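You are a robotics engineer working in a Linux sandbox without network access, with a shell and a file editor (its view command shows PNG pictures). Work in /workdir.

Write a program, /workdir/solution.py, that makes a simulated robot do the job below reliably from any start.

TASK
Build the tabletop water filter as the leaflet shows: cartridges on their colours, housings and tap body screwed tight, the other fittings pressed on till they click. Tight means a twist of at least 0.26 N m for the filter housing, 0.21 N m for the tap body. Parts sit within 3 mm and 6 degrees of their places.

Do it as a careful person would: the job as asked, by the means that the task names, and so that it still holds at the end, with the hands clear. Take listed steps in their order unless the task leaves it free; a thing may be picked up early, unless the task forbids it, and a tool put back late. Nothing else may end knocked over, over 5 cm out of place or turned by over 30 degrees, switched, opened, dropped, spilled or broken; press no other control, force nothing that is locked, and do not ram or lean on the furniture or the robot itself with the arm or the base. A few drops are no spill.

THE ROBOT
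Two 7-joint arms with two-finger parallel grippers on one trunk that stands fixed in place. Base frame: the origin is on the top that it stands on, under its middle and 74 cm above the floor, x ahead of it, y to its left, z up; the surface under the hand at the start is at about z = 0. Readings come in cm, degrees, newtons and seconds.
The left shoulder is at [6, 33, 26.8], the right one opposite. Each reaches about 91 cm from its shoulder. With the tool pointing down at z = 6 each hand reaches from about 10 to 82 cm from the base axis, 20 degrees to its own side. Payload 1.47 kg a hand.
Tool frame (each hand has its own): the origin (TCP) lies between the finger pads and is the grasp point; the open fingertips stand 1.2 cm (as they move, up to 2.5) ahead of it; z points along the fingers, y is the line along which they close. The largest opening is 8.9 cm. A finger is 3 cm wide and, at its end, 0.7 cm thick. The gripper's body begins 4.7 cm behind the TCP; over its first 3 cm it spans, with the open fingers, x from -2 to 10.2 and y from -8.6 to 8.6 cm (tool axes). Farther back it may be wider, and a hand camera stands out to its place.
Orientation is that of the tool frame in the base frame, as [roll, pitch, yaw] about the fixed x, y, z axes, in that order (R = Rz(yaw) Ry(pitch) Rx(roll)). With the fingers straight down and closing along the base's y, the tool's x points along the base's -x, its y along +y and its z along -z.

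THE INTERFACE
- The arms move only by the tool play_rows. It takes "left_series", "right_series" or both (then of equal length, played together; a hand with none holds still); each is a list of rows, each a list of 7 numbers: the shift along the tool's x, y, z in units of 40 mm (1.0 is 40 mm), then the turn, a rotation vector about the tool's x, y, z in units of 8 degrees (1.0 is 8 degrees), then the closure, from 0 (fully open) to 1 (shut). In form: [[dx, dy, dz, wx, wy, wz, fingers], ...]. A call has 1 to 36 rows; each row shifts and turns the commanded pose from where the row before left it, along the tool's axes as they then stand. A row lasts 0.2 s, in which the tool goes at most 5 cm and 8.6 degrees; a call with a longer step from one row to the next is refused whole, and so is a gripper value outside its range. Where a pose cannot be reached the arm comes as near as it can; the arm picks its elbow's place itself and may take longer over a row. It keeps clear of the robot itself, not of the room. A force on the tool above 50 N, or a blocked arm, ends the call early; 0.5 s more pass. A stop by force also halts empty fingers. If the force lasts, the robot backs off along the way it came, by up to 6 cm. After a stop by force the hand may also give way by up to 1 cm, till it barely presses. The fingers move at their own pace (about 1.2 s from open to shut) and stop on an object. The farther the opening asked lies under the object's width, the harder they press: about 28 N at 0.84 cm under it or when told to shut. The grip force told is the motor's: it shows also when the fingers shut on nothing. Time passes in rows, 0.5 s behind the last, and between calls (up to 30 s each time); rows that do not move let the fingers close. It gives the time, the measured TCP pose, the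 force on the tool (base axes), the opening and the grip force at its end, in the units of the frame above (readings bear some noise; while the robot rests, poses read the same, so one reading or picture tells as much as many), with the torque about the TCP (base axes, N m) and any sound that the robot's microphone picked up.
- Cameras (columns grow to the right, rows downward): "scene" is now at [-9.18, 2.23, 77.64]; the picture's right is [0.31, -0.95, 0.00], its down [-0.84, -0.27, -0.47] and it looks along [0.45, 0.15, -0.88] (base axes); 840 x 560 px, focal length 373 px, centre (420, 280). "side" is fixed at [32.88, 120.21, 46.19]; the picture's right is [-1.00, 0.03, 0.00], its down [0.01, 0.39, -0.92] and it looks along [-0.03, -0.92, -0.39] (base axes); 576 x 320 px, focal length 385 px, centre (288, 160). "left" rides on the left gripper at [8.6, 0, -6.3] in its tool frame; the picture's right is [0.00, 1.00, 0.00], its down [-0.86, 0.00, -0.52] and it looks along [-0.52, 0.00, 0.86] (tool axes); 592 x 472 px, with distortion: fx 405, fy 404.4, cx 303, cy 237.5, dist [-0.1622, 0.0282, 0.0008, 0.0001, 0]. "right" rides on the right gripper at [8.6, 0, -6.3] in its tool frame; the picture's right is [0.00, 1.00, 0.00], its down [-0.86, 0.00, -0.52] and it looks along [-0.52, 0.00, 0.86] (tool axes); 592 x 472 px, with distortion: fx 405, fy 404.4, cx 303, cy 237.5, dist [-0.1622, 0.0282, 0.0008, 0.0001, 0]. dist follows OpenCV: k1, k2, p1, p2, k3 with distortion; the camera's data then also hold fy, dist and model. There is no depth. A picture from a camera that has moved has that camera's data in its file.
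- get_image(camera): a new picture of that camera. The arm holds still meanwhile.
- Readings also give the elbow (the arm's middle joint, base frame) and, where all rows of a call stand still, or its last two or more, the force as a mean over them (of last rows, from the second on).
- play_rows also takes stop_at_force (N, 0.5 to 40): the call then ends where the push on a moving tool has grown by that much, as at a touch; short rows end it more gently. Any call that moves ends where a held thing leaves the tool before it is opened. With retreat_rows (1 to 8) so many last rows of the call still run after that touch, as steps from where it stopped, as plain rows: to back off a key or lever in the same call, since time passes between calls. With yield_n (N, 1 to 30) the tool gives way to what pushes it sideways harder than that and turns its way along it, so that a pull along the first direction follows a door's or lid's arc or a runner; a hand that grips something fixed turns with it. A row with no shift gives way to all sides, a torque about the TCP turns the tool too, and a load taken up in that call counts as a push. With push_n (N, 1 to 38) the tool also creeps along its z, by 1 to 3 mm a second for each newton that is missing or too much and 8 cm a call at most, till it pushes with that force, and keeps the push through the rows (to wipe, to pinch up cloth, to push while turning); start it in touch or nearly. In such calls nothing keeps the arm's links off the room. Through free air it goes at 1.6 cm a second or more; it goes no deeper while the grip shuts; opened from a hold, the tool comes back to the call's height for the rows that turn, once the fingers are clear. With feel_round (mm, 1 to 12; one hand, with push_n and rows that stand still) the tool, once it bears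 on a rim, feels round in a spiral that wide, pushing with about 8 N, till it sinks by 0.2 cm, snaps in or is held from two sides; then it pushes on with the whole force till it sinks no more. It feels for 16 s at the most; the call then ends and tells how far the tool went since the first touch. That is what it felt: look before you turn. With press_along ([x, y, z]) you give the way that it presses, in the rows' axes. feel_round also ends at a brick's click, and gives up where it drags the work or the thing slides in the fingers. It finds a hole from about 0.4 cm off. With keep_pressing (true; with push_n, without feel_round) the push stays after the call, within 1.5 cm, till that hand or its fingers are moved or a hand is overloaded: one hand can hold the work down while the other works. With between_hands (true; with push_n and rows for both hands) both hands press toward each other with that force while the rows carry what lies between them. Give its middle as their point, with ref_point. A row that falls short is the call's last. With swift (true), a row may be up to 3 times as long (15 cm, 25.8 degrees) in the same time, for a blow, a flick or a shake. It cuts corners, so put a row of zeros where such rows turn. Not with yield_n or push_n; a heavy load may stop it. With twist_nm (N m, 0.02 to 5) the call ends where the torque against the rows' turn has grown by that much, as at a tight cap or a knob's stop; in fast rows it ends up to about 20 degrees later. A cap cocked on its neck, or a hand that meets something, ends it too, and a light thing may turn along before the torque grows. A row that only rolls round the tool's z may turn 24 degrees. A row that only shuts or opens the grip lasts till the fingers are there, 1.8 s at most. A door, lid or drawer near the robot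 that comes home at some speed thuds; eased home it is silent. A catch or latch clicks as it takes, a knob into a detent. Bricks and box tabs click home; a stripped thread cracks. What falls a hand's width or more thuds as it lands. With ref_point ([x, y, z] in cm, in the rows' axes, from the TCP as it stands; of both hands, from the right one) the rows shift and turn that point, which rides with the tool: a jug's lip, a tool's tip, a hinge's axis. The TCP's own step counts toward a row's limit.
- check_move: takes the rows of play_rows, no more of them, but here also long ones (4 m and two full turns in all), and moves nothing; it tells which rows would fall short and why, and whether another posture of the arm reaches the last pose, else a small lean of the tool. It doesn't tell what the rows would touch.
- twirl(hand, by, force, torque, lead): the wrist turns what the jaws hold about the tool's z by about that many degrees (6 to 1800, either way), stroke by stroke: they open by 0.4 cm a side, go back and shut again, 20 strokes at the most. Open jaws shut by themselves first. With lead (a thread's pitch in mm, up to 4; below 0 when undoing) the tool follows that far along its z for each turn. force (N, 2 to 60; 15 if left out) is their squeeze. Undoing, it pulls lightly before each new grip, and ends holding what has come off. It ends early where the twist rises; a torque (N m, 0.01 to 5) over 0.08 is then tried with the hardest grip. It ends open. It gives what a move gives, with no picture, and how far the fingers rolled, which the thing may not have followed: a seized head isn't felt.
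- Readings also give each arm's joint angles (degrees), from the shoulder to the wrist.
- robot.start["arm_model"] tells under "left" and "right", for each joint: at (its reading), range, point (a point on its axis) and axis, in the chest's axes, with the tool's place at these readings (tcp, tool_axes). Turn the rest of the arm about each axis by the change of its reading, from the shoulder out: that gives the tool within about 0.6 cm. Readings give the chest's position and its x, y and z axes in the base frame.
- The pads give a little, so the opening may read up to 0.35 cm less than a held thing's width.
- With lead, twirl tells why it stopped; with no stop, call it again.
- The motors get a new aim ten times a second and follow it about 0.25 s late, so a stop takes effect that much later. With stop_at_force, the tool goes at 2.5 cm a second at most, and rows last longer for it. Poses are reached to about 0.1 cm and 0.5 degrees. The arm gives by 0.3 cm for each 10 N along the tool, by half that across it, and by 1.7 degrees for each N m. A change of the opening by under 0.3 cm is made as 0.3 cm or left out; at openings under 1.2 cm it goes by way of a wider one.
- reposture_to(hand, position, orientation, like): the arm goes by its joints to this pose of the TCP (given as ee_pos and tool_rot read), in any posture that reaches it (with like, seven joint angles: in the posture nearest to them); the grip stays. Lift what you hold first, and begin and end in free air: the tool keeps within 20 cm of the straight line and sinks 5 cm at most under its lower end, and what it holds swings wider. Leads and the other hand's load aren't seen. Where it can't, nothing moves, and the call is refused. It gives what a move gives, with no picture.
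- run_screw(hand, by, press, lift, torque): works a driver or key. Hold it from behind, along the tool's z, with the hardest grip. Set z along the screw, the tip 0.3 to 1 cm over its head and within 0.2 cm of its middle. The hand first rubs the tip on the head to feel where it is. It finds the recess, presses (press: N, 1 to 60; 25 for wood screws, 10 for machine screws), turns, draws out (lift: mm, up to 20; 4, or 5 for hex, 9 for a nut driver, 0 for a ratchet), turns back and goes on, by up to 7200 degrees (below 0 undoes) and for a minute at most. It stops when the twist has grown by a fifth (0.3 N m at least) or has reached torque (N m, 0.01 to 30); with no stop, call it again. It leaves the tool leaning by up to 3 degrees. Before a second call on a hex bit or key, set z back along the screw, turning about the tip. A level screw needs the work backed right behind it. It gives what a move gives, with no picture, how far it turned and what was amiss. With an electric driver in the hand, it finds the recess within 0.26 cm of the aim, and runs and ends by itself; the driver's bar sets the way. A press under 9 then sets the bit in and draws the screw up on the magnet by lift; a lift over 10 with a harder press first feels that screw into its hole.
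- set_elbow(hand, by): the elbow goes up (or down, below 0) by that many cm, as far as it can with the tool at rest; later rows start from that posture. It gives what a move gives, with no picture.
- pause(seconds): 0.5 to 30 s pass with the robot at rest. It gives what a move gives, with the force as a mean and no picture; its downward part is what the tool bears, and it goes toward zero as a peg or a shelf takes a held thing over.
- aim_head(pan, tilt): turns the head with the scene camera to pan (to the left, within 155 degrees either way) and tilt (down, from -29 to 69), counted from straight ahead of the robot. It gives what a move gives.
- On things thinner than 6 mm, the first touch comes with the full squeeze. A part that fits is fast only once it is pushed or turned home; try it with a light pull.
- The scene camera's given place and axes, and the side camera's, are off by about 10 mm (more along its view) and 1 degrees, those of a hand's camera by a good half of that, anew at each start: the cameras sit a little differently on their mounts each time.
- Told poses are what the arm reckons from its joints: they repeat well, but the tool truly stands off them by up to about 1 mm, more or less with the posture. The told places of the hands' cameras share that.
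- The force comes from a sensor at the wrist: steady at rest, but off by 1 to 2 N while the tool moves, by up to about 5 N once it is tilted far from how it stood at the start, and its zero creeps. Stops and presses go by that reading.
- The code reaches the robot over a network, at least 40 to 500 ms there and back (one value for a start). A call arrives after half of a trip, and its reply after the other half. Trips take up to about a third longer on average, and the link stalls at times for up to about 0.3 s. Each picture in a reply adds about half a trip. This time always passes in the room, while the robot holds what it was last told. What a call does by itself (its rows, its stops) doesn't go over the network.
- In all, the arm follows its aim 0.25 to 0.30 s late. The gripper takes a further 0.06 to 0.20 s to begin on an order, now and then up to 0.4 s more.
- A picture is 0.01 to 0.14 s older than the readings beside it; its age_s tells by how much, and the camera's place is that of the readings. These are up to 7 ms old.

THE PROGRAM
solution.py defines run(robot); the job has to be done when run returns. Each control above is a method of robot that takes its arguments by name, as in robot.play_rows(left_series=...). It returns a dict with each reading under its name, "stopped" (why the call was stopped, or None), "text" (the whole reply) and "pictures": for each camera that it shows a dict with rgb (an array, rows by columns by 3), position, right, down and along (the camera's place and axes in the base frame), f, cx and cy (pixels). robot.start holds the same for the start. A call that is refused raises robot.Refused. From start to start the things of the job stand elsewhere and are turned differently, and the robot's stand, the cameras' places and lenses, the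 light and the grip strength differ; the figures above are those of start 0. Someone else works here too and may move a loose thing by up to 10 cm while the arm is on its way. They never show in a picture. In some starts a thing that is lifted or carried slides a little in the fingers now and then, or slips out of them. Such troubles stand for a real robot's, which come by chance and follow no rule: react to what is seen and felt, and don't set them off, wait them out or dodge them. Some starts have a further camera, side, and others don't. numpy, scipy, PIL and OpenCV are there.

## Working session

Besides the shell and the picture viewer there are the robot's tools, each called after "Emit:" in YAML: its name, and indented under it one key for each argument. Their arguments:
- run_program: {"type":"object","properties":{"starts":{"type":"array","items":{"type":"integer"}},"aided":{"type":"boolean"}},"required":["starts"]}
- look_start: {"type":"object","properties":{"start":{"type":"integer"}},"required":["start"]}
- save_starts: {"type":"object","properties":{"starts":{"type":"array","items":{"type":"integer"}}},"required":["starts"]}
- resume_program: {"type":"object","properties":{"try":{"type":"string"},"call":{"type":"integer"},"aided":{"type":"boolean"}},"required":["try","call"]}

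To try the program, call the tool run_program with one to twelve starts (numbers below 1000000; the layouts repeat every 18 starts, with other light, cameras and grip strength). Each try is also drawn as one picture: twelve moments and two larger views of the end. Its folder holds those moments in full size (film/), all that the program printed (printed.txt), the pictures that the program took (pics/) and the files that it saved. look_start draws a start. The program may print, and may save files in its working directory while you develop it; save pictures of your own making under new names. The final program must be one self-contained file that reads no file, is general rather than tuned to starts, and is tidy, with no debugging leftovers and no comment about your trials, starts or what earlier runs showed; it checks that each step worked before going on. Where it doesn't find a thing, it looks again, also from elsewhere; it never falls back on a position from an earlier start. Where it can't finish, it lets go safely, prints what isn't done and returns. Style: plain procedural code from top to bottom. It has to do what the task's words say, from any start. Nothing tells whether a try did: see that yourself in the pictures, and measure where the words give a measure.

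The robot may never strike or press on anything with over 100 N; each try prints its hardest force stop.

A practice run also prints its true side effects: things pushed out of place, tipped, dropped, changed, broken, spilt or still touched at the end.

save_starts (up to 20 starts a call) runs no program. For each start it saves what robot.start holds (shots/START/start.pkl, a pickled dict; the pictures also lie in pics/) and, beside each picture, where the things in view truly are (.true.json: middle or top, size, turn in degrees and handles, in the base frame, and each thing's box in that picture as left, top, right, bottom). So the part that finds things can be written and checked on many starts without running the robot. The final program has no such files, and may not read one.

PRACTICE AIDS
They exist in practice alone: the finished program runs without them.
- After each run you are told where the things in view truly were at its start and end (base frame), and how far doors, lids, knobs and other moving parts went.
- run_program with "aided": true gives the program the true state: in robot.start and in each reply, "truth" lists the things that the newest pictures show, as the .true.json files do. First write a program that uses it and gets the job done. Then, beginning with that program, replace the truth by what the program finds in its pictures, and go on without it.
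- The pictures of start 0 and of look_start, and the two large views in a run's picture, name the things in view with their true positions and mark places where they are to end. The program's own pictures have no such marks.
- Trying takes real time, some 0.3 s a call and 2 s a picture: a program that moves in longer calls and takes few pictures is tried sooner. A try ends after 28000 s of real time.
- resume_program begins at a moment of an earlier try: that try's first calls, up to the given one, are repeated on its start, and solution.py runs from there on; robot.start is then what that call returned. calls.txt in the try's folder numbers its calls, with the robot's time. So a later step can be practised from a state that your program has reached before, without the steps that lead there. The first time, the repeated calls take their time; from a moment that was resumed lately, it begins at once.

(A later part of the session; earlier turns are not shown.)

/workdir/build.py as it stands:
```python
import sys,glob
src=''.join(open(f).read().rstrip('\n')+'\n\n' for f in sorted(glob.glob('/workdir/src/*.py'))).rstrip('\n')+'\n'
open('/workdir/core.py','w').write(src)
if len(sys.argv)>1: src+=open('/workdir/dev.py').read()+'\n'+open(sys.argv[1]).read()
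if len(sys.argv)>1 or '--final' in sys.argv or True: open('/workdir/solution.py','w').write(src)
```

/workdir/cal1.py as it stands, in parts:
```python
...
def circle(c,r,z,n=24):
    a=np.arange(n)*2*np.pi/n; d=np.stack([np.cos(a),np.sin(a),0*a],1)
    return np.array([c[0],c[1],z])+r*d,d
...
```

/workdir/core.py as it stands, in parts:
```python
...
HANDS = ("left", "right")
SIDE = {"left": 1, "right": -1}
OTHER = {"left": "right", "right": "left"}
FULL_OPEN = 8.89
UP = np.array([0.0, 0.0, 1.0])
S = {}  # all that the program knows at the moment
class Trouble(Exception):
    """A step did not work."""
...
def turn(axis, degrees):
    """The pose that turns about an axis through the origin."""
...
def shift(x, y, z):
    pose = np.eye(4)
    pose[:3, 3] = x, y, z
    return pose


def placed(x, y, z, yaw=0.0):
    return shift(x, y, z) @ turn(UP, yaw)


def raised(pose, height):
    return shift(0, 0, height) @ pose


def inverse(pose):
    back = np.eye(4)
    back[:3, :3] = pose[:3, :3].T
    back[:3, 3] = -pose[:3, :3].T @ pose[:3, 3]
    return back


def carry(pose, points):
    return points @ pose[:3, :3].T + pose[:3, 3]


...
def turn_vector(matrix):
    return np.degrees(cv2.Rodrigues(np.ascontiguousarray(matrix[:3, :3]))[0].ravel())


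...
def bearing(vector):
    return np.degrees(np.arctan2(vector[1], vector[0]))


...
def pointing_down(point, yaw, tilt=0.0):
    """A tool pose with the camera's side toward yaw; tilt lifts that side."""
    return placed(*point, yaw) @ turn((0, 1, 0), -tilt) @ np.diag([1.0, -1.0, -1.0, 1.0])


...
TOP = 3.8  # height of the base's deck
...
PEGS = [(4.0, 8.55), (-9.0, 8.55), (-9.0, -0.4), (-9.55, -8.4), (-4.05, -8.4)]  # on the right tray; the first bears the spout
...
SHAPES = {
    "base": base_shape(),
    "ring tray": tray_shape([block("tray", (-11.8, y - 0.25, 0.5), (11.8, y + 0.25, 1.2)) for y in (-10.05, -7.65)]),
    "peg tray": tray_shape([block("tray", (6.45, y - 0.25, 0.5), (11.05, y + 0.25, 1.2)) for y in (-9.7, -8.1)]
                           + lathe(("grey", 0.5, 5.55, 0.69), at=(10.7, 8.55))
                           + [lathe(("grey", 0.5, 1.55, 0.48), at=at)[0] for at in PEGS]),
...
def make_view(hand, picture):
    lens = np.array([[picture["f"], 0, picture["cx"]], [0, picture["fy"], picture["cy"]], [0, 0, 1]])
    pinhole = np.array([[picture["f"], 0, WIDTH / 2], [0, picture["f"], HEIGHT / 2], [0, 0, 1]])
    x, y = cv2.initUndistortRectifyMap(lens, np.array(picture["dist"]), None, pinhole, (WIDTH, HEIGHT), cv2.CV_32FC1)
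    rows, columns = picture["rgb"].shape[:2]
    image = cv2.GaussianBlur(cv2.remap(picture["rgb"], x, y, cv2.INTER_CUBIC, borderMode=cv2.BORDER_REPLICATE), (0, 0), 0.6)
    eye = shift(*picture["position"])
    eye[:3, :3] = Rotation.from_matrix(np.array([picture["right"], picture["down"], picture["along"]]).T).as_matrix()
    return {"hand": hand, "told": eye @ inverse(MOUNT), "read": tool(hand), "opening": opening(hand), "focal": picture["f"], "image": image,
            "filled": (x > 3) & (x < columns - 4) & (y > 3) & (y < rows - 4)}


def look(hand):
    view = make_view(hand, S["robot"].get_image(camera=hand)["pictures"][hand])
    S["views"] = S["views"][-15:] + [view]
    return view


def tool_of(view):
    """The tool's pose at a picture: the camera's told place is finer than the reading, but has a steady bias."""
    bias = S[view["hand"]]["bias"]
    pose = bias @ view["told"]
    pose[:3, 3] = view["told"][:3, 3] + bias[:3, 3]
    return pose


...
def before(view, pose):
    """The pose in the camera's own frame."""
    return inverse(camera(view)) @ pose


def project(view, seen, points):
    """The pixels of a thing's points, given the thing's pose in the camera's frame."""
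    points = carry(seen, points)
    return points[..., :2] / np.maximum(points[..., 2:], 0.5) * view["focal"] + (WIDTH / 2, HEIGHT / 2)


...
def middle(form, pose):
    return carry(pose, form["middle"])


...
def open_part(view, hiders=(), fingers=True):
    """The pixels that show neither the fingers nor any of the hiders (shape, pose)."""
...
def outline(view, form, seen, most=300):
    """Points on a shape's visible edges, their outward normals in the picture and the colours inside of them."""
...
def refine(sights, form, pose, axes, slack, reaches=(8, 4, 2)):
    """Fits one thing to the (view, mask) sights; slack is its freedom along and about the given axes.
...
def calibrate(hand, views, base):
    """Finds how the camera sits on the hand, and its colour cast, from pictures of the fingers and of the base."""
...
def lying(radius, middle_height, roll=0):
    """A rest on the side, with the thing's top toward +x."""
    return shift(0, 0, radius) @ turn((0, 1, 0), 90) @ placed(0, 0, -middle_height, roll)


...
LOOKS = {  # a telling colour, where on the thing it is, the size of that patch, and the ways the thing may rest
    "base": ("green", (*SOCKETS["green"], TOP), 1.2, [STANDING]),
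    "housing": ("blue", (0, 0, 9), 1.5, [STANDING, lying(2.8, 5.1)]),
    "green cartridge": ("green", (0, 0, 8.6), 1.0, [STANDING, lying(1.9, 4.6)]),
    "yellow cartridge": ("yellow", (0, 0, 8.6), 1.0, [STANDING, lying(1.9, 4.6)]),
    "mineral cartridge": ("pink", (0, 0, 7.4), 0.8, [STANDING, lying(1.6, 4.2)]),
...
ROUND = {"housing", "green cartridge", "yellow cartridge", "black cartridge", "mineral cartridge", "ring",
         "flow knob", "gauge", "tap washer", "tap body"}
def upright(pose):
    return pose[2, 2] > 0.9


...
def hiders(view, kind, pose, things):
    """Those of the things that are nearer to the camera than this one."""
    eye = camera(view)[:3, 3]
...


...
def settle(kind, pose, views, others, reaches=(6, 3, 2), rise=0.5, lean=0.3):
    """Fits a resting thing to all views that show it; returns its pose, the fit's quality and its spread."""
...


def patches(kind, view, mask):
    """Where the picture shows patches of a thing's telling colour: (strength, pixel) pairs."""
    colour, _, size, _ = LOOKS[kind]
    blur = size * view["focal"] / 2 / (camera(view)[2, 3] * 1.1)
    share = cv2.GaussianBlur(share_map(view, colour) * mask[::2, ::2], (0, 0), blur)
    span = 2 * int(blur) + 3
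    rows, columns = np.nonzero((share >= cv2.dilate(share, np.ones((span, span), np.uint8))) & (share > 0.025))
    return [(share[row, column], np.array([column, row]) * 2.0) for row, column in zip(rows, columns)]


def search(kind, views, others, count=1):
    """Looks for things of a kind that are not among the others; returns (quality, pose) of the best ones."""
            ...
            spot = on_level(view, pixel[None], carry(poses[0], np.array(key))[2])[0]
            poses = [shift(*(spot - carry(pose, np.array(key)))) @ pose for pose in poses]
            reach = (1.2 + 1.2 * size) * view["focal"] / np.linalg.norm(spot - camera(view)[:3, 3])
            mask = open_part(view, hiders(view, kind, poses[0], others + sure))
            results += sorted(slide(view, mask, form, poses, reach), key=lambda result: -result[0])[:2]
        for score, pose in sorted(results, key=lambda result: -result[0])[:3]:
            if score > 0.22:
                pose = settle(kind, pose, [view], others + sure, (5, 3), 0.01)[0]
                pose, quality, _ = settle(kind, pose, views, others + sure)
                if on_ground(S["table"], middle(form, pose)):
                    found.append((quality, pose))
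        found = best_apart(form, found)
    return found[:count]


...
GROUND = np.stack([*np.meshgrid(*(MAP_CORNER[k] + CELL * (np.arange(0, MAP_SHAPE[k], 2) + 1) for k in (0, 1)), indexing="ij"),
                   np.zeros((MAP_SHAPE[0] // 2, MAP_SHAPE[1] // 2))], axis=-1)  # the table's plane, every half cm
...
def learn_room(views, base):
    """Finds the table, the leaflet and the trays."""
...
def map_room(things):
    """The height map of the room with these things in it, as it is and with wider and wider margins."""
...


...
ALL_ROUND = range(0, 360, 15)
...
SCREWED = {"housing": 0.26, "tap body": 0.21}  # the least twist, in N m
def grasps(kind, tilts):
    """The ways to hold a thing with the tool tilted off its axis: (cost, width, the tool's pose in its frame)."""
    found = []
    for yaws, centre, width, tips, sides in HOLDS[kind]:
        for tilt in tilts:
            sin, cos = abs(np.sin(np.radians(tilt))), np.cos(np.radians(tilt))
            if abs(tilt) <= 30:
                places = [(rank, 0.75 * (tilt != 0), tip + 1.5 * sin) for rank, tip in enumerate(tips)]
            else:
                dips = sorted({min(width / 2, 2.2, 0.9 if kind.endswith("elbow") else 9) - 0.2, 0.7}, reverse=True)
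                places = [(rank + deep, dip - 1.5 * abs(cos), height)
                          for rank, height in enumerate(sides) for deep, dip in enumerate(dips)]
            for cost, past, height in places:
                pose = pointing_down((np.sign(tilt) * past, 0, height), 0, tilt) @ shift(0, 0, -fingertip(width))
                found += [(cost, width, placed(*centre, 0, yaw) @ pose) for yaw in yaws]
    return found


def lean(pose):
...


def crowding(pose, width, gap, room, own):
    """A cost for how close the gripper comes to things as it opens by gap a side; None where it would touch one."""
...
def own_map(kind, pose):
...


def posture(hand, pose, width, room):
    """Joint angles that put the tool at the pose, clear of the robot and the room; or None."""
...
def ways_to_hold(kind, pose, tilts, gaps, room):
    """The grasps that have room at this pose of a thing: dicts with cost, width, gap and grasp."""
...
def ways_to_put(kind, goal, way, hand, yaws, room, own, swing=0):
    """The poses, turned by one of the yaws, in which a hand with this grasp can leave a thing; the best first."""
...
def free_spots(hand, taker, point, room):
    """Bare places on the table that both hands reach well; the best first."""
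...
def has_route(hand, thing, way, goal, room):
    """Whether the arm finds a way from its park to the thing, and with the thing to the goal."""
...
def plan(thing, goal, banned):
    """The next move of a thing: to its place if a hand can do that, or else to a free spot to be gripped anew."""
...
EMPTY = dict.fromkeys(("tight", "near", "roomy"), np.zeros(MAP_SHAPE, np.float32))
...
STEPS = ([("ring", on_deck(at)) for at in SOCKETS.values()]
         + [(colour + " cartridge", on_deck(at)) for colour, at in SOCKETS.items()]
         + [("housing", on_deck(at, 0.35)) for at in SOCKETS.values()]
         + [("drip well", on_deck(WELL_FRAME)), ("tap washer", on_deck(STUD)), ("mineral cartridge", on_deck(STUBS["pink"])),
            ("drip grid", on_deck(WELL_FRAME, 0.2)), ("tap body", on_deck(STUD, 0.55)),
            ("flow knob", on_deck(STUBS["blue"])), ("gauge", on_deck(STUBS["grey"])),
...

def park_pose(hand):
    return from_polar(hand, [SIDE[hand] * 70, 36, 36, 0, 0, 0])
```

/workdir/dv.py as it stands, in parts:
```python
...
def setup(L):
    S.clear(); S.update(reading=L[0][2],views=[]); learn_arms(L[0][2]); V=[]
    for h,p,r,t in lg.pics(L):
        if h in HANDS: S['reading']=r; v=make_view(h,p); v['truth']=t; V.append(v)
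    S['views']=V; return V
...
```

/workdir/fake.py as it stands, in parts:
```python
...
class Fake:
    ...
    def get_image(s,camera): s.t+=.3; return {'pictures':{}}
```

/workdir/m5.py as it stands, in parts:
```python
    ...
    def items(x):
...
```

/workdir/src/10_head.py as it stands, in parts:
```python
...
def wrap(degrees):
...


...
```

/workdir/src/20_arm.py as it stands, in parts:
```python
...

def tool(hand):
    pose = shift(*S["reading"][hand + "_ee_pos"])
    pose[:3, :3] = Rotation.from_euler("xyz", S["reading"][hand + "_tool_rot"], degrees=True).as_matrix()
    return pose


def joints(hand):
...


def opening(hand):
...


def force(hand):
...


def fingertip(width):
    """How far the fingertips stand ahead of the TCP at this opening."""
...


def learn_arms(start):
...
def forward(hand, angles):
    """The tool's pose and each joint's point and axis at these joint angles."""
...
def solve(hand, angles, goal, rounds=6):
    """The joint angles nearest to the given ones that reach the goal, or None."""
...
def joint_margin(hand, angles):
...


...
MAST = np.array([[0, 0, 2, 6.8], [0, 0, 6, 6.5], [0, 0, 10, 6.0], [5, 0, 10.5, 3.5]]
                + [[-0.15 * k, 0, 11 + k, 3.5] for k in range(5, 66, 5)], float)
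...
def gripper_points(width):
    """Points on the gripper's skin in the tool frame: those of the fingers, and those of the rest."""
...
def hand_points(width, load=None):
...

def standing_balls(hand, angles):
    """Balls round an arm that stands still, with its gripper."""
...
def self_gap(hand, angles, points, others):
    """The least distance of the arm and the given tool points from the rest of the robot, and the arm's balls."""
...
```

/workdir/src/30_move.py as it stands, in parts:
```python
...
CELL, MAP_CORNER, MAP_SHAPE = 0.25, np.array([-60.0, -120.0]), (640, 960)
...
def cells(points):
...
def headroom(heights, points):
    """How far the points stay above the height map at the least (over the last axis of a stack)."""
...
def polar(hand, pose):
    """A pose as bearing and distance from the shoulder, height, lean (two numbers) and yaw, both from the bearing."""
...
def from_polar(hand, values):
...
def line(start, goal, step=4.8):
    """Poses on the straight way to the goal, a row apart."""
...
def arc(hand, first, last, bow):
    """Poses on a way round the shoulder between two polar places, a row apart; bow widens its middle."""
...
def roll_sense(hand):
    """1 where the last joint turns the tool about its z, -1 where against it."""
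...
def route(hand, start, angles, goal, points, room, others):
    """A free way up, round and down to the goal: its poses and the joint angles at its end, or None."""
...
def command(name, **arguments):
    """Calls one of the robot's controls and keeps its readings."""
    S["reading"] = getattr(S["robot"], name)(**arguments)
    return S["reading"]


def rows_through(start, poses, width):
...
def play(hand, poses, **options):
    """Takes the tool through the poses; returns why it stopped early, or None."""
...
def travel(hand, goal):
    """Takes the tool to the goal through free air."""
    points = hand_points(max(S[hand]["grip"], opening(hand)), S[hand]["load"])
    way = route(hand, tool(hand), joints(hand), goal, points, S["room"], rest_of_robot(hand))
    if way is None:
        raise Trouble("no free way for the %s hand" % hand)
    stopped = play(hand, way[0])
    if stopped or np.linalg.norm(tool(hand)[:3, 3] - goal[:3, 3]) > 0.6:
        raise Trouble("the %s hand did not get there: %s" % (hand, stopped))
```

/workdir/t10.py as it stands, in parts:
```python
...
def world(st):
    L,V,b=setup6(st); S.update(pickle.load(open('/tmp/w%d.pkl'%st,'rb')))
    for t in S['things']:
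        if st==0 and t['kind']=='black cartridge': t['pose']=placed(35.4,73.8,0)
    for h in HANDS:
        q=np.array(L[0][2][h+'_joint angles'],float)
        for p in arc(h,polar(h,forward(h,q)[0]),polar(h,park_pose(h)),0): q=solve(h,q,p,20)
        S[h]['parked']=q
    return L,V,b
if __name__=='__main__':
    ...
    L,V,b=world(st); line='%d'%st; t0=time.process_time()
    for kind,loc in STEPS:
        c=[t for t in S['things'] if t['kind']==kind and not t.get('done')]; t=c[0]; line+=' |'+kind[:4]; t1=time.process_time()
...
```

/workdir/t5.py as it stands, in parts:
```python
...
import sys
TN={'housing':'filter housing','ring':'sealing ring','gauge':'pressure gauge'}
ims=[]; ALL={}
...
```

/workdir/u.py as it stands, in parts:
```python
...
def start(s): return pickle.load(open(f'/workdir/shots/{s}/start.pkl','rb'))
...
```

```bash
cd /workdir; python3 - <<'EOF'
s=open('/workdir/src/20_arm.py').read()
s=s.replace('''def tool(hand):
    pose = shift(*S["reading"][hand + "_ee_pos"])
    pose[:3, :3] = Rotation.from_euler("xyz", S["reading"][hand + "_tool_rot"], degrees=True).as_matrix()
    return pose
''','''def read_pose(hand):
    pose = shift(*S["reading"][hand + "_ee_pos"])
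    pose[:3, :3] = Rotation.from_euler("xyz", S["reading"][hand + "_tool_rot"], degrees=True).as_matrix()
    return pose


def tool(hand):
    """The tool's pose: by the newest picture if nothing has moved since, or else as read."""
    return S["fine"][hand] if hand in S["fine"] else read_pose(hand)
''')
open('/workdir/src/20_arm.py','w').write(s)
s=open('/workdir/src/30_move.py').read()
s=s.replace('''    S["reading"] = getattr(S["robot"], name)(**arguments)
''','''    S["reading"], S["fine"] = getattr(S["robot"], name)(**arguments), {}
''')
s=s.replace('''    stopped = play(hand, way[0])
''','''    stopped = play(hand, way[0] + [goal])
''')
open('/workdir/src/30_move.py','w').write(s)
s=open('/workdir/src/50_see.py').read()
s=s.replace('''"read": tool(hand), "opening": opening(hand), "focal": picture["f"], "image": image,
            "filled"''','''"read": read_pose(hand), "opening": opening(hand),
            "focal": picture["f"], "image": image, "filled"''')
s=s.replace('''    S["views"] = S["views"][-15:] + [view]
''','''    S["views"] = S["views"][-19:] + [view]
    S["fine"][hand] = tool_of(view)
''')
open('/workdir/src/50_see.py','w').write(s)
s=open('/workdir/src/60_find.py').read()
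s=s.replace('''                pose, quality, _ = settle(kind, pose, views, others + sure)
''','''                quality, pose = best_variant(kind, pose, views, others + sure)
''')
s=s.replace('''def patches(''','''def best_variant(kind, pose, views, others, reaches=(6, 3, 2), rise=0.5, lean=0.3):
    """Fits a thing, also in those poses that are easily mistaken for this one; returns the best quality and pose."""
    variants, centre = [pose], shift(*middle(SHAPES[kind], pose))
    if kind == "drip grid" or kind in ROUND and not upright(pose):
        variants.append(centre @ turn(UP, 180) @ inverse(centre) @ pose)
    if kind == "drip grid":
        variants += [variant @ shift(slot, 0, 0) for variant in variants for slot in (-0.67, 0.67)]
    fits = [settle(kind, variant, views, others, reaches, rise, lean) for variant in variants]
    pose, quality, _ = max(fits, key=lambda fit: fit[1])
    return quality, pose


def patches(''')
open('/workdir/src/60_find.py','w').write(s)
s=open('/workdir/dv.py').read()
s=s.replace("S.update(reading=L[0][2],views=[])","S.update(reading=L[0][2],views=[],fine={})")
open('/workdir/dv.py','w').write(s)
s=open('/workdir/src/70_plan.py').read()
s=s.replace('''                dips = sorted({min(width / 2, 2.2, 0.9 if kind.endswith("elbow") else 9) - 0.2, 0.7}, reverse=True)
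''','''                dips = (0.65, 0.5, 0.35) if kind.endswith("elbow") else (min(width / 2 - 0.35, 2.0), 0.7)
''')
open('/workdir/src/70_plan.py','w').write(s)
EOF
cat > src/75_survey.py <<'EOF'

# ---------------------------------------------------------------- taking stock

COUNTS = {kind: 3 if kind in ("ring", "housing") else 1 for kind in LOOKS if kind != "base"}
FAIR = 0.36  # the least quality of a fit that counts as having found a thing


def lookout(hand, around, distance=40, height=40, tilt=18):
    return from_polar(hand, [SIDE[hand] * around, distance, height, 0, 0, 0]) @ turn((0, 1, 0), tilt)


def park(hand):
    if np.linalg.norm(tool(hand)[:3, 3] - park_pose(hand)[:3, 3]) > 2:
        travel(hand, park_pose(hand))
    S[hand]["parked"] = joints(hand)


def park_pose(hand):
    return from_polar(hand, [SIDE[hand] * 70, 36, 36, 0, 0, 0])


def find_missing(views):
    """Looks in the views for the things whose places are not known; returns the kinds that are still missing."""
    for kind, count in COUNTS.items():
        lacking = count - sum(thing["kind"] == kind for thing in S["things"])
        if lacking:
            finds = search(kind, views, S["things"], lacking)
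            S["things"] += [{"kind": kind, "pose": pose} for quality, pose in finds if quality > FAIR]
    return [kind for kind, count in COUNTS.items() if sum(thing["kind"] == kind for thing in S["things"]) < count]


def survey():
    """Looks over the table, calibrates both hand cameras on the base, and finds the things."""
    x = GROUND[..., 0].astype(np.float32)
    S["table"] = (x > -10) & (x < 75)
    S["furniture"] = cv2.resize(np.where(x > 74, 200, np.clip((x - 45) * 1.45, 0, 29)), MAP_SHAPE[::-1])
    S["room"] = map_room([])
    for hand, around in (("right", 110), ("left", -55), ("left", 0), ("left", 55), ("left", 110),
                         ("right", -55), ("right", 0), ("right", 55)):
        travel(hand, lookout(hand, around))
        look(hand)
    finds = search("base", S["views"], [])
    if not finds:
        raise Trouble("the filter's base was not found")
    base = finds[0][1]
    for hand in ("right", "left"):
        for yaw in (-110, 0, 110):
            travel(hand, pointing_down((*base[:2, 3], 21), bearing(base[:3, 3] - S[hand]["points"][1]) + yaw))
            look(hand)
        base, quality = calibrate(hand, [view for view in S["views"] if view["hand"] == hand], base)
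        travel(hand, lookout(hand, 50, 50, 40, 8))
        look(hand)
        park(hand)
    for view in S["views"]:
        view.pop("shares", None)
    S["base"] = {"kind": "base", "pose": base}
    S["things"] = [S["base"]]
    learn_room(S["views"], base)
    pose, quality, _ = settle("spout", S["things"][2]["pose"] @ shift(*PEGS[0], 0.5), S["views"], [], (8, 4, 2), 0.01)
    if quality > 0.3:
        S["things"].append({"kind": "spout", "pose": pose})
    find_missing(S["views"])
EOF
python3 - <<'EOF'
s=open('/workdir/src/90_job.py').read()
s=s[:s.index('def park_pose')].rstrip()+'\n'
open('/workdir/src/90_job.py','w').write(s)
EOF
cat > src/80_handle.py <<'EOF'

# ---------------------------------------------------------------- taking and putting

ENTRY = {"ring": 1.3, "yellow cartridge": 2.35, "black cartridge": 2.35, "green cartridge": 2.35, "housing": 1.0,
         "drip well": 0.5, "tap washer": 1.55, "drip grid": 1.6, "tap body": 1.0}  # how far above its place it meets the base


def others_than(thing):
    return [other for other in S["things"] if other is not thing]


def set_grip(hand, width):
    S[hand]["grip"] = width
    command("play_rows", **{hand + "_series": rows_through(np.eye(4), [np.eye(4)], width)})


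def tidy_pose(kind, pose):
    """A fitted pose made level where it is nearly so."""
    centre = middle(SHAPES[kind], pose)
    if pose[2, 2] > np.cos(np.radians(3)):
        level = turn(UP, bearing(pose[:3, 0]))
    elif abs(pose[2, 2]) < 0.5 and abs(pose[2, 1]) < 0.4:
        level = pose @ turn(UP, np.degrees(np.arctan(-pose[2, 1] / -pose[2, 0])))
    else:
        return pose
    return shift(*(centre - middle(SHAPES[kind], level))) @ level


def take(thing, way):
    """Looks at a thing twice on the way down to it, and grips it."""
    hand, kind, grasp = way["hand"], thing["kind"], way["grasp"]
    park(OTHER[hand])
    S[hand]["grip"] = way["width"] + 2 * way["gap"]
    top = carry(thing["pose"], SHAPES[kind]["points"])[:, 2].max()
    clear = max(top + 1.5 - carry(thing["pose"] @ grasp, gripper_points(way["width"])[0])[:, 2].min(), 3.5)
    views = []
    for height in (clear + 7, clear):
        travel(hand, raised(thing["pose"] @ grasp, height))
        views.append(look(hand))
        if len(views) == 1:
            quality, pose = best_variant(kind, thing["pose"], views, others_than(thing), (12, 6, 3, 2), 0.1, 0.5)
        else:
            pose, quality, spread = settle(kind, thing["pose"], views, others_than(thing), (8, 4, 2, 2), 0.4, 3)
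        change = inverse(thing["pose"]) @ pose
        note("see", kind, quality, change, view=views[-1], pose=pose)
        if quality < 0.25:
            raise Trouble("the %s is not where it was" % kind)
        thing["pose"] = tidy_pose(kind, pose)
        if np.linalg.norm(change[:3, 3]) > 2.5:
            raise Trouble("the %s lies differently" % kind)
    at = thing["pose"] @ grasp
    stopped = play(hand, line(tool(hand), raised(at, clear - 1)) + line(raised(at, clear - 1), at, 0.5), stop_at_force=7)
    note("down", kind, inverse(at) @ tool(hand), stopped)
    set_grip(hand, squeeze(kind, way["width"]))
    note("grip", kind, opening(hand), S["reading"][hand + "_gripper_force"])
    S[hand]["held"] = inverse(grasp)
    S[hand]["load"] = carry(inverse(grasp), SHAPES[kind]["points"][::3])
    S["room"] = map_room(others_than(thing))


def squeeze(kind, width):
    return 0


def move_base(pose):
    """Sets the base's pose, and with it that of all that is mounted on it."""
    change = pose @ inverse(S["base"]["pose"])
    for thing in S["things"]:
        if thing is S["base"] or thing.get("mounted"):
            thing["pose"] = change @ thing["pose"]
    return change


def sight(thing, way):
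    """Finds in one picture how the thing sits in the fingers, and where the base is."""
    hand, kind = way["hand"], thing["kind"]
    view = look(hand)
    pads = tool(hand) @ shift(0, 0, fingertip(way["width"]) - 1)
    pose, quality, spread = refine([(view, open_part(view))], SHAPES[kind], tool(hand) @ S[hand]["held"], pads,
                                   [0.2, 0.05, 0.1, 0.5, 3, 0.5], (16, 8, 4, 2, 2))
    note("held", kind, quality, inverse(pads) @ pose @ inverse(S[hand]["held"]) @ inverse(tool(hand)) @ pads, spread, view=view, pose=pose)
    S[hand]["held"], thing["pose"] = inverse(tool(hand)) @ pose, pose
    if way["final"]:
        mask = open_part(view, hiders(view, "base", S["base"]["pose"], S["things"]))
        base, quality, spread = refine([(view, mask)], SHAPES["base"], S["base"]["pose"], shift(*way["goal"][:3, 3]),
                                       [0.3, 0.3, 0.1, 0.05, 0.05, 1.0], (10, 5, 3, 2))
        goal = move_base(base) @ way["goal"]
        note("base", "base", quality, inverse(way["goal"]) @ goal, spread, view=view, pose=base)
        way["goal"] = goal


def let_go(thing, way):
    hand = way["hand"]
    thing["pose"] = tool(hand) @ S[hand]["held"]
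    set_grip(hand, way["width"] + 0.7)
    S[hand]["load"] = None
    play(hand, line(tool(hand), raised(tool(hand), 7)))
EOF
cat > dev.py <<'EOF'

# ---- development recorder
import pickle as _pk, time as _tm, os as _os, traceback as _tb
_ST=int(_os.getcwd().split('start')[-1].split('_')[0]) if 'start' in _os.getcwd() else -1
class _Rec:
    def __init__(s, robot):
        s._r=robot; s.start=robot.start; s.Refused=robot.Refused; s.n=0; s.f=open('log.pkl','wb'); _pk.dump(('start',{},robot.start,0),s.f); s.t=_tm.process_time(); s.truth=None
    def __getattr__(s, name):
        def f(**kw):
            cpu=_tm.process_time()-s.t
            try: r=getattr(s._r,name)(**kw)
            except s.Refused as e:
                _pk.dump((name,kw,str(e),cpu),s.f); s.f.flush(); s.n+=1; s.t=_tm.process_time(); raise
            _pk.dump((name,kw,r,cpu),s.f); s.f.flush(); s.n+=1; s.t=_tm.process_time()
            if name=='get_image': s.truth=r.get('truth')
            return r
        return f
def _fmt(a):
    if isinstance(a,np.ndarray) and a.shape==(4,4): a=np.r_[a[:3,3],turn_vector(a)]
    if isinstance(a,(np.ndarray,list,tuple)): return '['+' '.join(_fmt(x) for x in a)+']'
    if isinstance(a,(float,np.floating)): return ('%.2f'%a).replace('-0.00','0').replace('0.00','0') if abs(a)<10 else '%.1f'%a
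    return str(a)
def note(*a,view=None,pose=None):
    n=getattr(S['robot'],'n',0)
    open('notes.txt','a').write('%d %.0f '%(n,S['reading']['t'])+' '.join(_fmt(x) for x in a)+'\n')
    if view is not None:
        q=project(view,before(view,pose),outline(view,SHAPES[a[1]],before(view,pose),400)[0]); im=view['image'][...,::-1].copy()
        for p in q: cv2.circle(im,tuple(np.round(p*8).astype(int)),3,(0,255,0),-1,cv2.LINE_AA,3)
        _os.makedirs('o',exist_ok=True); cv2.imwrite('o/%04d_%s.jpg'%(n,a[0]),cv2.rotate(im,cv2.ROTATE_180),[1,88])
def save_state():
    _pk.dump({k:v for k,v in S.items() if k not in('robot','views','room','reading')},open('state%04d.pkl'%S['robot'].n,'wb'))
def said():
    t=S['reading']['text']; return ' / '.join(l for l in t.split('\n') if not l.startswith(('left_','right_','chest','head','t:')))[:400]
def true_rel(name,goal):
    T=[t for t in S['robot'].truth or [] if t['name']==name]
    if not T: return None
    t=min(T,key=lambda t:np.linalg.norm(np.array(t['centre'][:2])-goal[:2,3])); return np.r_[np.array(t['centre'][:2])-goal[:2,3],t['foot_top_z'][0]-TOP,t['tilt'],t['yaw']]
_TN={'housing':'filter housing','ring':'sealing ring','gauge':'pressure gauge'}
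EOF
cat > x/mech1.py <<'EOF'
def squeeze(kind,width):
    if kind=='ring': return width-S['sq'].pop(0)
    return 0
def st(tag,hand,aim):
    note(tag,'dz',tool(hand)[2,3]-aim[2,3],'xy',tool(hand)[:2,3]-aim[:2,3],'F',force(hand),'M',S['reading'][hand+'_torque'],'open',opening(hand),'|',said())
def still(hand,n,**o): return command('play_rows',**{hand+'_series':rows_through(np.eye(4),[np.eye(4)]*n,S[hand]['grip'])},**o)
def put(thing,way):
    hand,kind=way['hand'],thing['kind']; entry=ENTRY.get(kind,1.3) if way['final'] else 0
    for h in ([11.5] if kind=='housing' and way['final'] else [])+[entry+2.8]:
        travel(hand,raised(way['goal'],h)@inverse(S[hand]['held'])); sight(thing,way)
    aim=way['goal']@inverse(S[hand]['held'])
    play(hand,line(tool(hand),raised(aim,entry+2))+line(raised(aim,entry+2),raised(aim,entry+.4),1)); st('near',hand,aim)
    save_state()
    lift=way['final'] and kind in('ring','tap washer')
    play(hand,line(tool(hand),raised(aim,0 if lift else -.5),.15),stop_at_force=4); st('touch',hand,aim)
    if way['final'] and kind in SCREWED:
        for k in range(3):
            if _ST in(1,3):
                command('twirl',hand=hand,by=1080,force=30,torque=SCREWED[kind]*1.35,lead=3); st('twirl',hand,aim); look(hand); note('true',true_rel(_TN.get(kind,kind),way['goal']),true_rel('filter base',S['base']['pose']))
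                if 'tight' in said() or 'twist' in said(): break
            else:
                for j in range(4):
                    command('play_rows',**{hand+'_series':[[0,0,0,0,0,1.0,1]]*11},push_n=8,twist_nm=SCREWED[kind]*1.35); st('stroke',hand,aim); done=S['reading']['stopped']
                    look(hand); note('true',true_rel(_TN.get(kind,kind),way['goal']),true_rel('filter base',S['base']['pose']))
                    if done: break
                    set_grip(hand,way['width']+.8); command('play_rows',**{hand+'_series':[[0,0,0,0,0,-2.75,1-S[hand]['grip']/FULL_OPEN]]*4}); set_grip(hand,0)
                if done: break
    elif way['final'] and not lift and kind not in('drip well','drip grid'):
        for f in (10,20,30):
            still(hand,6,push_n=f); st('push%d'%f,hand,aim)
            if 'click' in said(): break
    let_go(thing,way); view=look(hand)
    pose,q,sp=settle(kind,thing['pose'] if not lift else S['goal'],[view],others_than(thing),(10,5,3,2),.3,2); note('after',kind,q,inverse(S['goal'] if way['final'] else way['goal'])@pose,'true',true_rel(_TN.get(kind,kind),way['goal']),view=view,pose=pose)
    thing['pose']=tidy_pose(kind,pose); thing['mounted']=way['final']
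def geometry():
    S['room']=map_room(S['things']); b=S['base']['pose']
    travel('left',pointing_down((30,18,34),90,0)); travel('right',pointing_down((52-8,18-6,30),0,0)@turn((0,1,0),0)) if 0 else None
    command('aim_head',pan=18,tilt=50)
    for w in (8.89,5.6,2.8):
        set_grip('left',w); S['robot'].get_image(camera='scene'); S['robot'].get_image(camera='side') if 'side' in S['robot'].start['pictures'] else None
    # fingertip length and flank against the deck
    hand='left'; set_grip(hand,2.8); yaw=bearing(b[:3,0])
    p=carry(b,np.array([-7.0,-2.0,TOP])); at=pointing_down(p+UP*fingertip(2.8),yaw+90); travel(hand,raised(at,3)); look(hand)
    play(hand,line(tool(hand),raised(at,.4),1)+line(raised(at,.4),raised(at,-.6),.05),stop_at_force=3); st('tip',hand,at); still(hand,3); st('still',hand,at)
    play(hand,line(tool(hand),raised(tool(hand),-.4),.1)); st('press',hand,at); still(hand,3); st('still',hand,at); still(hand,3); st('still',hand,at)
    play(hand,line(tool(hand),raised(at,3)))
    for c in (.25,.5,.8,1.2):
        p=carry(b,np.array([2.0,-7.7-1.4-.7-c,TOP])); at=pointing_down(p+UP*fingertip(2.8),yaw+180); travel(hand,raised(at,2))
        play(hand,line(tool(hand),raised(at,-3.5),.16),stop_at_force=2.5); st('flank%.2f'%c,hand,at); look(hand); play(hand,line(tool(hand),raised(at,2)))
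    park('left')
    # the right camera looks at the left gripper along its x
    travel('left',pointing_down((32,12,32),90,0))
    goal=pointing_down((32,-14,30),-90,55); travel('right',goal)
    for w in (8.89,5.6,3.5,1.8):
        set_grip('left',w); look('right')
def run(robot):
    t0=_tm.time(); robot=_Rec(robot); S.clear(); S.update(robot=robot,reading=robot.start,views=[],fine={}); learn_arms(robot.start)
    S['sq']={1:[.1,.3,.9],5:[.2,.5,5.6]}.get(_ST,[.3]*3)*3
    survey(); note('things',[t['kind'][:5] for t in S['things']]); save_state()
    if _ST==18: return geometry()
    steps=[STEPS[k] for k in ((0,1,2,3,4,6,7) if _ST in(1,5) else (10,9,11,12,13,14,15,16,17,18))]
    for kind,loc in steps:
        for k in range(3):
            try:
                thing=[t for t in S['things'] if t['kind']==kind and not t.get('mounted')]; thing=min(thing,key=lambda t:not upright(t['pose']))
                thing['pose']=tidy_pose(kind,thing['pose']); S['goal']=S['base']['pose']@loc
                S['room']=map_room(S['things']); way=plan(thing,S['goal'],[]); note('PLAN',kind,way['hand'],way['final'],lean(thing['pose']@way['grasp']),lean(way['goal']@way['grasp']),way['width'],way['gap'])
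                take(thing,way); put(thing,way)
                if way['final']: break
            except Exception as e:
                note('ERROR',repr(e),_tb.format_exc()[-300:] if not isinstance(e,Trouble) else '',said())
                for h in HANDS:
                    if S[h]['load'] is not None: return
    print(S['reading']['t'],round(_tm.time()-t0),round(_tm.process_time()))
EOF
python3 build.py; python3 - <<'EOF'
from core import *
import core
for p in (placed(1,2,0,30)@lying(.9,1.7,6),placed(1,2,0,30)@lying(.9,1.7,174),placed(1,2,0,30)@lying(.9,1.7,-10)): print(tidy_pose('red elbow',p)[2].round(2))
EOF
sed -i 's/t=c\[0\];/t=c[0]; t["pose"]=tidy_pose(kind,t["pose"]);/' t10.py; python3 t10.py 1 3 4 5
```

```text
[-1.   -0.    0.    0.83]
[ 1.   -0.    0.    0.83]
[-1.   -0.    0.    1.01]
1 |ring r |ring r |ring r |yell r |blac r |gree l |hous l30/60 l |hous l |hous l |drip r15/15 r |tap  r30/30 |mine r20/70 l |drip r |tap  FAIL(reache) |flow r15/15@-120 |gaug r@-90 |oran r30/60 r@-90 |red  r20/20 r20/70 r@-90 |spou r 4s
3 |ring r |ring r |ring r |yell l |blac r15/15 r |gree r |hous l20/70 l |hous r |hous r |drip r |tap  FAIL(reache) |mine r33/60 r |drip r |tap  FAIL(reache) |flow r15/15@-120 |gaug r30/30 r@-135 |oran r20/20 r r r LOOP |red  r20/70 r@-90 |spou r 8s
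4 |ring r |ring l |ring r |yell l |blac l |gree l |hous l25/70 l |hous l |hous l |drip r |tap  r30/30 |mine r20/20 r20/70 r |drip r |tap  FAIL(reache) |flow r15/15@60 |gaug r15/15 r@-135 |oran FAIL(finds )[9s] |red  FAIL(finds ) |spou r 13s
5 |ring l30/30 l |ring l15/15 l |ring FAIL(finds ) |yell l |blac l |gree l |hous l30/60 l |hous l |hous l |drip FAIL(finds ) |tap  FAIL(finds ) |mine l25/25 l20/70 l |drip l30/30 l |tap  FAIL(reache) |flow l30/30@45 |gaug l30/30 l@-90 |oran FAIL(finds ) |red  FAIL(finds ) |spou FAIL(finds ) 10s
```

```bash
cd /workdir; cat > t11.py <<'EOF'
from t10 import *
for st in (5,4,3):
    L,V,b=world(st); print(st,S['left']['parked'].round(),S['right']['parked'].round())
    for t in S['things']:
        if t['kind'].endswith('elbow'):
            t['pose']=tidy_pose(t['kind'],t['pose']); room=map_room(others_than(t)); c=middle(SHAPES[t['kind']],t['pose'])
            W=ways_to_hold(t['kind'],t['pose'],(45,-45,60,-60,70,-70,35,-35),(.8,.45),room); print(' ',t['kind'],c,t['pose'][2],room['exact'][cells(c)],len(W))
EOF
python3 t11.py
```

```text
5 [-35. -26. -27. 117. -12.  87.  12.] [  55.  -88.  -35.  108.  -63.  140. -293.]
  red elbow [ 22.5  -58.85   0.96] [ 1.   -0.   -0.    0.96] 0.0 36
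  orange elbow [  7.35 -46.29   0.95] [ 1.    0.   -0.    0.95] 0.0 36
4 [-37. -26. -25. 117. -11.  86.  11.] [-77. -23.   5. 117.   2.  85.  -2.]
  red elbow [ 46.92 -14.93   0.83] [ 1.   -0.   -0.    0.83] 0.0 12
  orange elbow [ 20.69 -20.22   0.84] [ 1.   -0.   -0.    0.84] 0.0 36
3 [-31. -27. -29. 117. -13.  87.  13.] [-56. -23. -11. 117.  -4.  85.   4.]
  red elbow [ 39.93 -42.24   1.4 ] [ 1.  -0.   0.   1.4] 0.77967465 20
  orange elbow [ 44.43 -32.76   0.89] [1.   0.   0.   0.89] 0.0 8
```

```bash
cd /workdir; python3 - <<'EOF'
s=open('t10.py').read()
s=s.replace('''        for p in arc(h,polar(h,forward(h,q)[0]),polar(h,park_pose(h)),0): q=solve(h,q,p,20)
        S[h]['parked']=q
''','''        S[h]['parked']=route(h,forward(h,q)[0],q,park_pose(h),hand_points(8.9),map_room([]),MAST)[1]
''')
open('t10.py','w').write(s)
EOF
cat > t11.py <<'EOF'
from t10 import *
L,V,b=world(4)
for t in S['things']:
    if t['kind'].endswith('elbow'):
        kind=t['kind']; t['pose']=tidy_pose(t['kind'],t['pose']); room=map_room(others_than(t)); c=middle(SHAPES[t['kind']],t['pose'])
        W=ways_to_hold(t['kind'],t['pose'],(45,-45,60,-60,70,-70,35,-35),(.8,.45),room)
        for w in W[::2]:
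            T=t['pose']@w['grasp']; print(kind[:3],round(lean(T)),round(lean(w['grasp'])),'cam',T[2,0].round(1),crowding(shift(20,0,.1)@w['grasp'],w['width'],.35,EMPTY,EMPTY['near']),[(round(polar(h,T)[5]),posture(h,T,4,room) is not None) for h in HANDS])
EOF
python3 t11.py
```

```text
red 30 60 cam 0.5 None [(-149, False), (139, False)]
red 30 60 cam 0.5 None [(-149, False), (139, False)]
red 30 60 cam 0.5 None [(-149, False), (140, False)]
red 20 70 cam 0.3 None [(-149, True), (139, True)]
red 20 70 cam 0.3 None [(-149, True), (139, True)]
red 20 70 cam 0.3 None [(-149, True), (139, True)]
ora 45 45 cam 0.7 None [(123, False), (6, False)]
ora 45 45 cam 0.7 None [(123, False), (6, False)]
ora 45 45 cam 0.7 None [(123, False), (6, False)]
ora 30 60 cam -0.5 0.0 [(-58, False), (-174, False)]
ora 30 60 cam -0.5 0.0 [(-58, False), (-174, False)]
ora 30 60 cam -0.5 0.0 [(-57, False), (-174, False)]
ora 30 60 cam 0.5 None [(122, False), (6, False)]
ora 30 60 cam 0.5 None [(122, False), (6, False)]
ora 30 60 cam 0.5 None [(123, False), (6, False)]
ora 20 70 cam -0.3 0.0 [(-58, False), (-175, False)]
ora 20 70 cam -0.3 0.0 [(-58, False), (-175, False)]
ora 20 70 cam -0.3 0.0 [(-58, False), (-174, False)]
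ora 20 70 cam 0.3 None [(122, False), (5, False)]
ora 20 70 cam 0.3 None [(122, False), (5, False)]
ora 20 70 cam 0.3 None [(122, False), (6, False)]
ora 55 35 cam 0.8 0.0 [(123, False), (6, False)]
ora 55 35 cam 0.8 0.0 [(123, False), (6, False)]
ora 55 35 cam 0.8 0.0 [(123, False), (6, False)]
```

```bash
cd /workdir; cat >> t10.py <<'EOF'
def why(hand,pose,width,room):
    rest,(around,distance,*_)=S[hand]["parked"],polar(hand,pose)
    angles=rest.copy(); angles[0]+=np.sign(S[hand]["axes"][0][2])*(around-polar(hand,forward(hand,rest)[0])[0])
    for goal in (from_polar(hand,polar(hand,pose)*(1,1,1,.5,.5,0)),from_polar(hand,polar(hand,pose)*(1,1,1,1,1,0))):
        angles=solve(hand,angles,goal,12)
        if angles is None: return 'noIK d%.0f'%distance
    angles[6]=wrap(angles[6]+turn_vector(inverse(forward(hand,angles)[0])@pose)[2]*roll_sense(hand))
    others=np.vstack([MAST,standing_balls(OTHER[hand],S[OTHER[hand]]["parked"])])
    g,balls=self_gap(hand,angles,hand_points(width)[::3],others)
    return '%s m%.0f gap%.1f head%.1f'%(angles.round(),joint_margin(hand,angles),g,headroom(room['widest'],balls[12:,:3]-balls[12:,3:]*UP))
EOF
cat > t11.py <<'EOF'
from t10 import *
L,V,b=world(4); print(S['left']['range'].T)
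for t in S['things']:
    if t['kind'].endswith('elbow'):
        kind=t['kind']; t['pose']=tidy_pose(t['kind'],t['pose']); room=map_room(others_than(t)); c=middle(SHAPES[t['kind']],t['pose'])
        W=ways_to_hold(t['kind'],t['pose'],(60,-60,70,-70,90),(.8,.45),room)
        for w in W[::6]:
            T=t['pose']@w['grasp']; print(kind[:3],round(lean(T)),round(lean(w['grasp'])),'cam',T[2,0].round(1),[why(h,T,4,room) for h in HANDS])
EOF
python3 t11.py
```

```text
[[-175. -116. -175.   -3. -175.  -95. -175.]
 [ 175.  118.  175.  181.  175.  178.  175.]]
red 30 60 cam 0.5 ['noIK d64', '[  11.   33.    4.  106.   15.   68. -155.] m20 gap26.6 head-1.3']
red 20 70 cam 0.3 ['[  55.   71.  -27.   40.   33.   92. -161.] m14 gap16.0 head3.4', '[  13.   26.    6.  116.   11.   55. -152.] m23 gap25.2 head3.4']
ora 30 60 cam -0.5 ['[108.  52. -33.  84.   3.  70. -53.] m66 gap-7.5 head10.2', 'noIK d18']
ora 30 60 cam 0.5 ['[108.  52. -33.  84.   3.  70. 127.] m48 gap-7.4 head10.2', 'noIK d18']
ora 20 70 cam -0.3 ['[108.  46. -34.  93.   9.  59. -58.] m67 gap-5.8 head10.5', 'noIK d19']
ora 20 70 cam 0.3 ['[108.  46. -34.  93.   9.  59. 122.] m53 gap-5.8 head10.5', 'noIK d19']
ora 0 90 cam -0.0 ['[103.  36. -31. 108.  27.  43. -76.] m72 gap2.6 head11.0', '[ 39. -30.   6. 184.   7.  26. 171.] m-3 gap0.2 head11.0']
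```

```bash
cd /workdir; cat > t11.py <<'EOF'
from t10 import *
L,V,b=world(4)
for t in S['things']:
    if t['kind'].endswith('elbow'):
        kind=t['kind']; t['pose']=tidy_pose(t['kind'],t['pose']); room=map_room(others_than(t)); here=middle(SHAPES[t['kind']],t['pose'])
        level = placed(0, 0, -carry(t["pose"], SHAPES[kind]["points"])[:, 2].min()) @ shift(-here[0], -here[1], 0) @ t["pose"]
        W=ways_to_hold(t['kind'],t['pose'],(90,-90,110,-110,135,-135),(.8,.45),room)
        for w in W[::6]:
            T=t['pose']@w['grasp']; print(kind[:3],round(lean(T)),round(lean(w['grasp'])),'cam',T[2,0].round(1),why('right',T,4,room),crowding(shift(20,0,.1)@level@w['grasp'],w['width'],.35,EMPTY,EMPTY['near']))
            sp=next(free_spots('right','right',here,room)); a=shift(*sp)@level; p=next(ways_to_put(kind,a,w,'right',ALL_ROUND,room,own_map(kind,a)),None); print(sp,p is None or has_route('right',t,w,p,room))
EOF
python3 t11.py
```

```text
red 0 90 cam 0.0 [  17.   17.    6.  134.   -4.   30. -136.] m39 gap20.5 head12.7 0.0
[16.25 -3.75  0.  ] True
red 20 110 cam 0.3 [ 27.  13.  -3. 143. -53.  16.  92.] m38 gap19.0 head6.6 0.0
[16.25 -3.75  0.  ] True
ora 0 90 cam -0.0 [ 39. -30.   6. 184.   7.  26. 171.] m-3 gap0.2 head11.0 0.0
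[16.25 -3.75  0.  ] False
ora 0 90 cam 0.0 [ 39. -30.   6. 184.   7.  26.  -9.] m-3 gap0.2 head11.0 0.0
[16.25 -3.75  0.  ] False
ora 20 110 cam 0.3 [ 34. -10.   9. 165.   1.  45. 176.] m-1 gap7.9 head8.4 0.0
[16.25 -3.75  0.  ] True
ora 20 110 cam -0.3 [ 34. -11.   9. 165.   1.  45.  -4.] m16 gap9.5 head8.6 0.0
[16.25 -3.75  0.  ] True
```

```bash
cd /workdir; cat > t11.py <<'EOF'
from t10 import *
import core
L,V,b=world(4)
t=[t for t in S['things'] if t['kind']=='red elbow'][0]; t['pose']=tidy_pose(t['kind'],t['pose'])
for name in ('has_route','posture'):
    def wrap_(f,name=name):
        def g(*a):
            r=f(*a); C.setdefault(name,[0,0])[r is not None and r is not False]+=1; return r
        return g
    setattr(core,name,wrap_(getattr(core,name)))
C={}
try: w=plan(t,b@STEPS[17][1],[]); print(w['hand'],w['goal'][:3,3],lean(t['pose']@w['grasp']))
except Trouble as e: print(e)
print(C)
for st in (4,):
    print(S['right']['parked'].round(),S['left']['parked'].round())
EOF
python3 t11.py; python3 t10.py 4 5
```

```text
right [14.44 -3.84  0.91] 0.2106446768310536
{'posture': [0, 4], 'has_route': [0, 1]}
[-77. -23.   5. 117.   2.  85.  -2.] [-37. -26. -25. 117. -11.  86.  11.]
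4 |ring r |ring l |ring r |yell l |blac l |gree l |hous l25/70 l |hous l |hous l |drip r |tap  r30/30 |mine r20/20 r20/70 r |drip r |tap  FAIL(reache) |flow r15/15@60 |gaug r15/15 r@-135 |oran FAIL(finds )[10s] |red  FAIL(finds ) |spou r 14s
5 |ring l30/30 l |ring l15/15 l |ring FAIL(finds )[4s] |yell l |blac l |gree l |hous l30/60 l |hous l |hous l |drip r |tap  r15/15 |mine r30/60 r |drip r |tap  FAIL(reache) |flow r30/30@-120 |gaug r15/15 l@-90 |oran FAIL(finds ) |red  r r r r LOOP |spou r 10s
```

```bash
cd /workdir; sed 's/for kind,loc in STEPS:/for kind,loc in [STEPS[k] for k in (10,9,11,12,13,14,15,16,17,18)]:/' t10.py > t12.py; python3 t12.py 0 1 2 8 9 10
```

```text
0 |tap  r |drip r |mine l45/45 l |drip r |tap  r20/20 l55/35 l@60[5s] |flow r15/15 l15/15 l@30 |gaug l@30 |oran r55/35 l15/15 l@90 |red  l45/45 l20/20 l l LOOP[10s] |spou l 18s
1 |tap  r |drip r15/15 r |mine r20/70 l |drip r |tap  r@-60 |flow r@-30 |gaug r@-30 |oran r30/60 r@90 |red  r20/20 r20/20 r20/20 r20/20 LOOP |spou r 2s
2 |tap  r |drip r |mine r20/70 r |drip r |tap  r@150 |flow r@150 |gaug r@150 |oran FAIL(finds ) |red  r l l20/70 l@180[4s] |spou r 5s
8 |tap  r |drip r |mine r30/60 r |drip r |tap  r r25/70 r@135[4s] |flow r15/15 r@150 |gaug r15/15 r@150 |oran r20/20 r20/70 l30/30 l@-90 |red  r30/60 r@90 |spou r 9s
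9 |tap  r30/30 r |drip r |mine r47/45 r |drip r |tap  r30/60 r@150 |flow r@150 |gaug l@30 |oran l20/70 l@180 |red  r l20/70 l@180 |spou r 2s
10 |tap  r |drip r |mine r45/45 r |drip r |tap  r r20/70 r@135 |flow r30/30 r@150 |gaug r@150 |oran FAIL(finds ) |red  FAIL(finds ) |spou r 2s
```

```bash
cd /workdir; sed -i 's/if _ST in(1,3):/if _ST in(1,9):/; s/{1:\[.1,.3,.9\],5:/{1:[.1,.3,.9],4:/; s/if _ST in(1,5) else/if _ST in(1,4) else/' x/mech1.py; python3 build.py x/mech1.py; python3 -m pyflakes solution.py 2>/dev/null | head; python3 -c "import solution"
```

```text
(no output)
```

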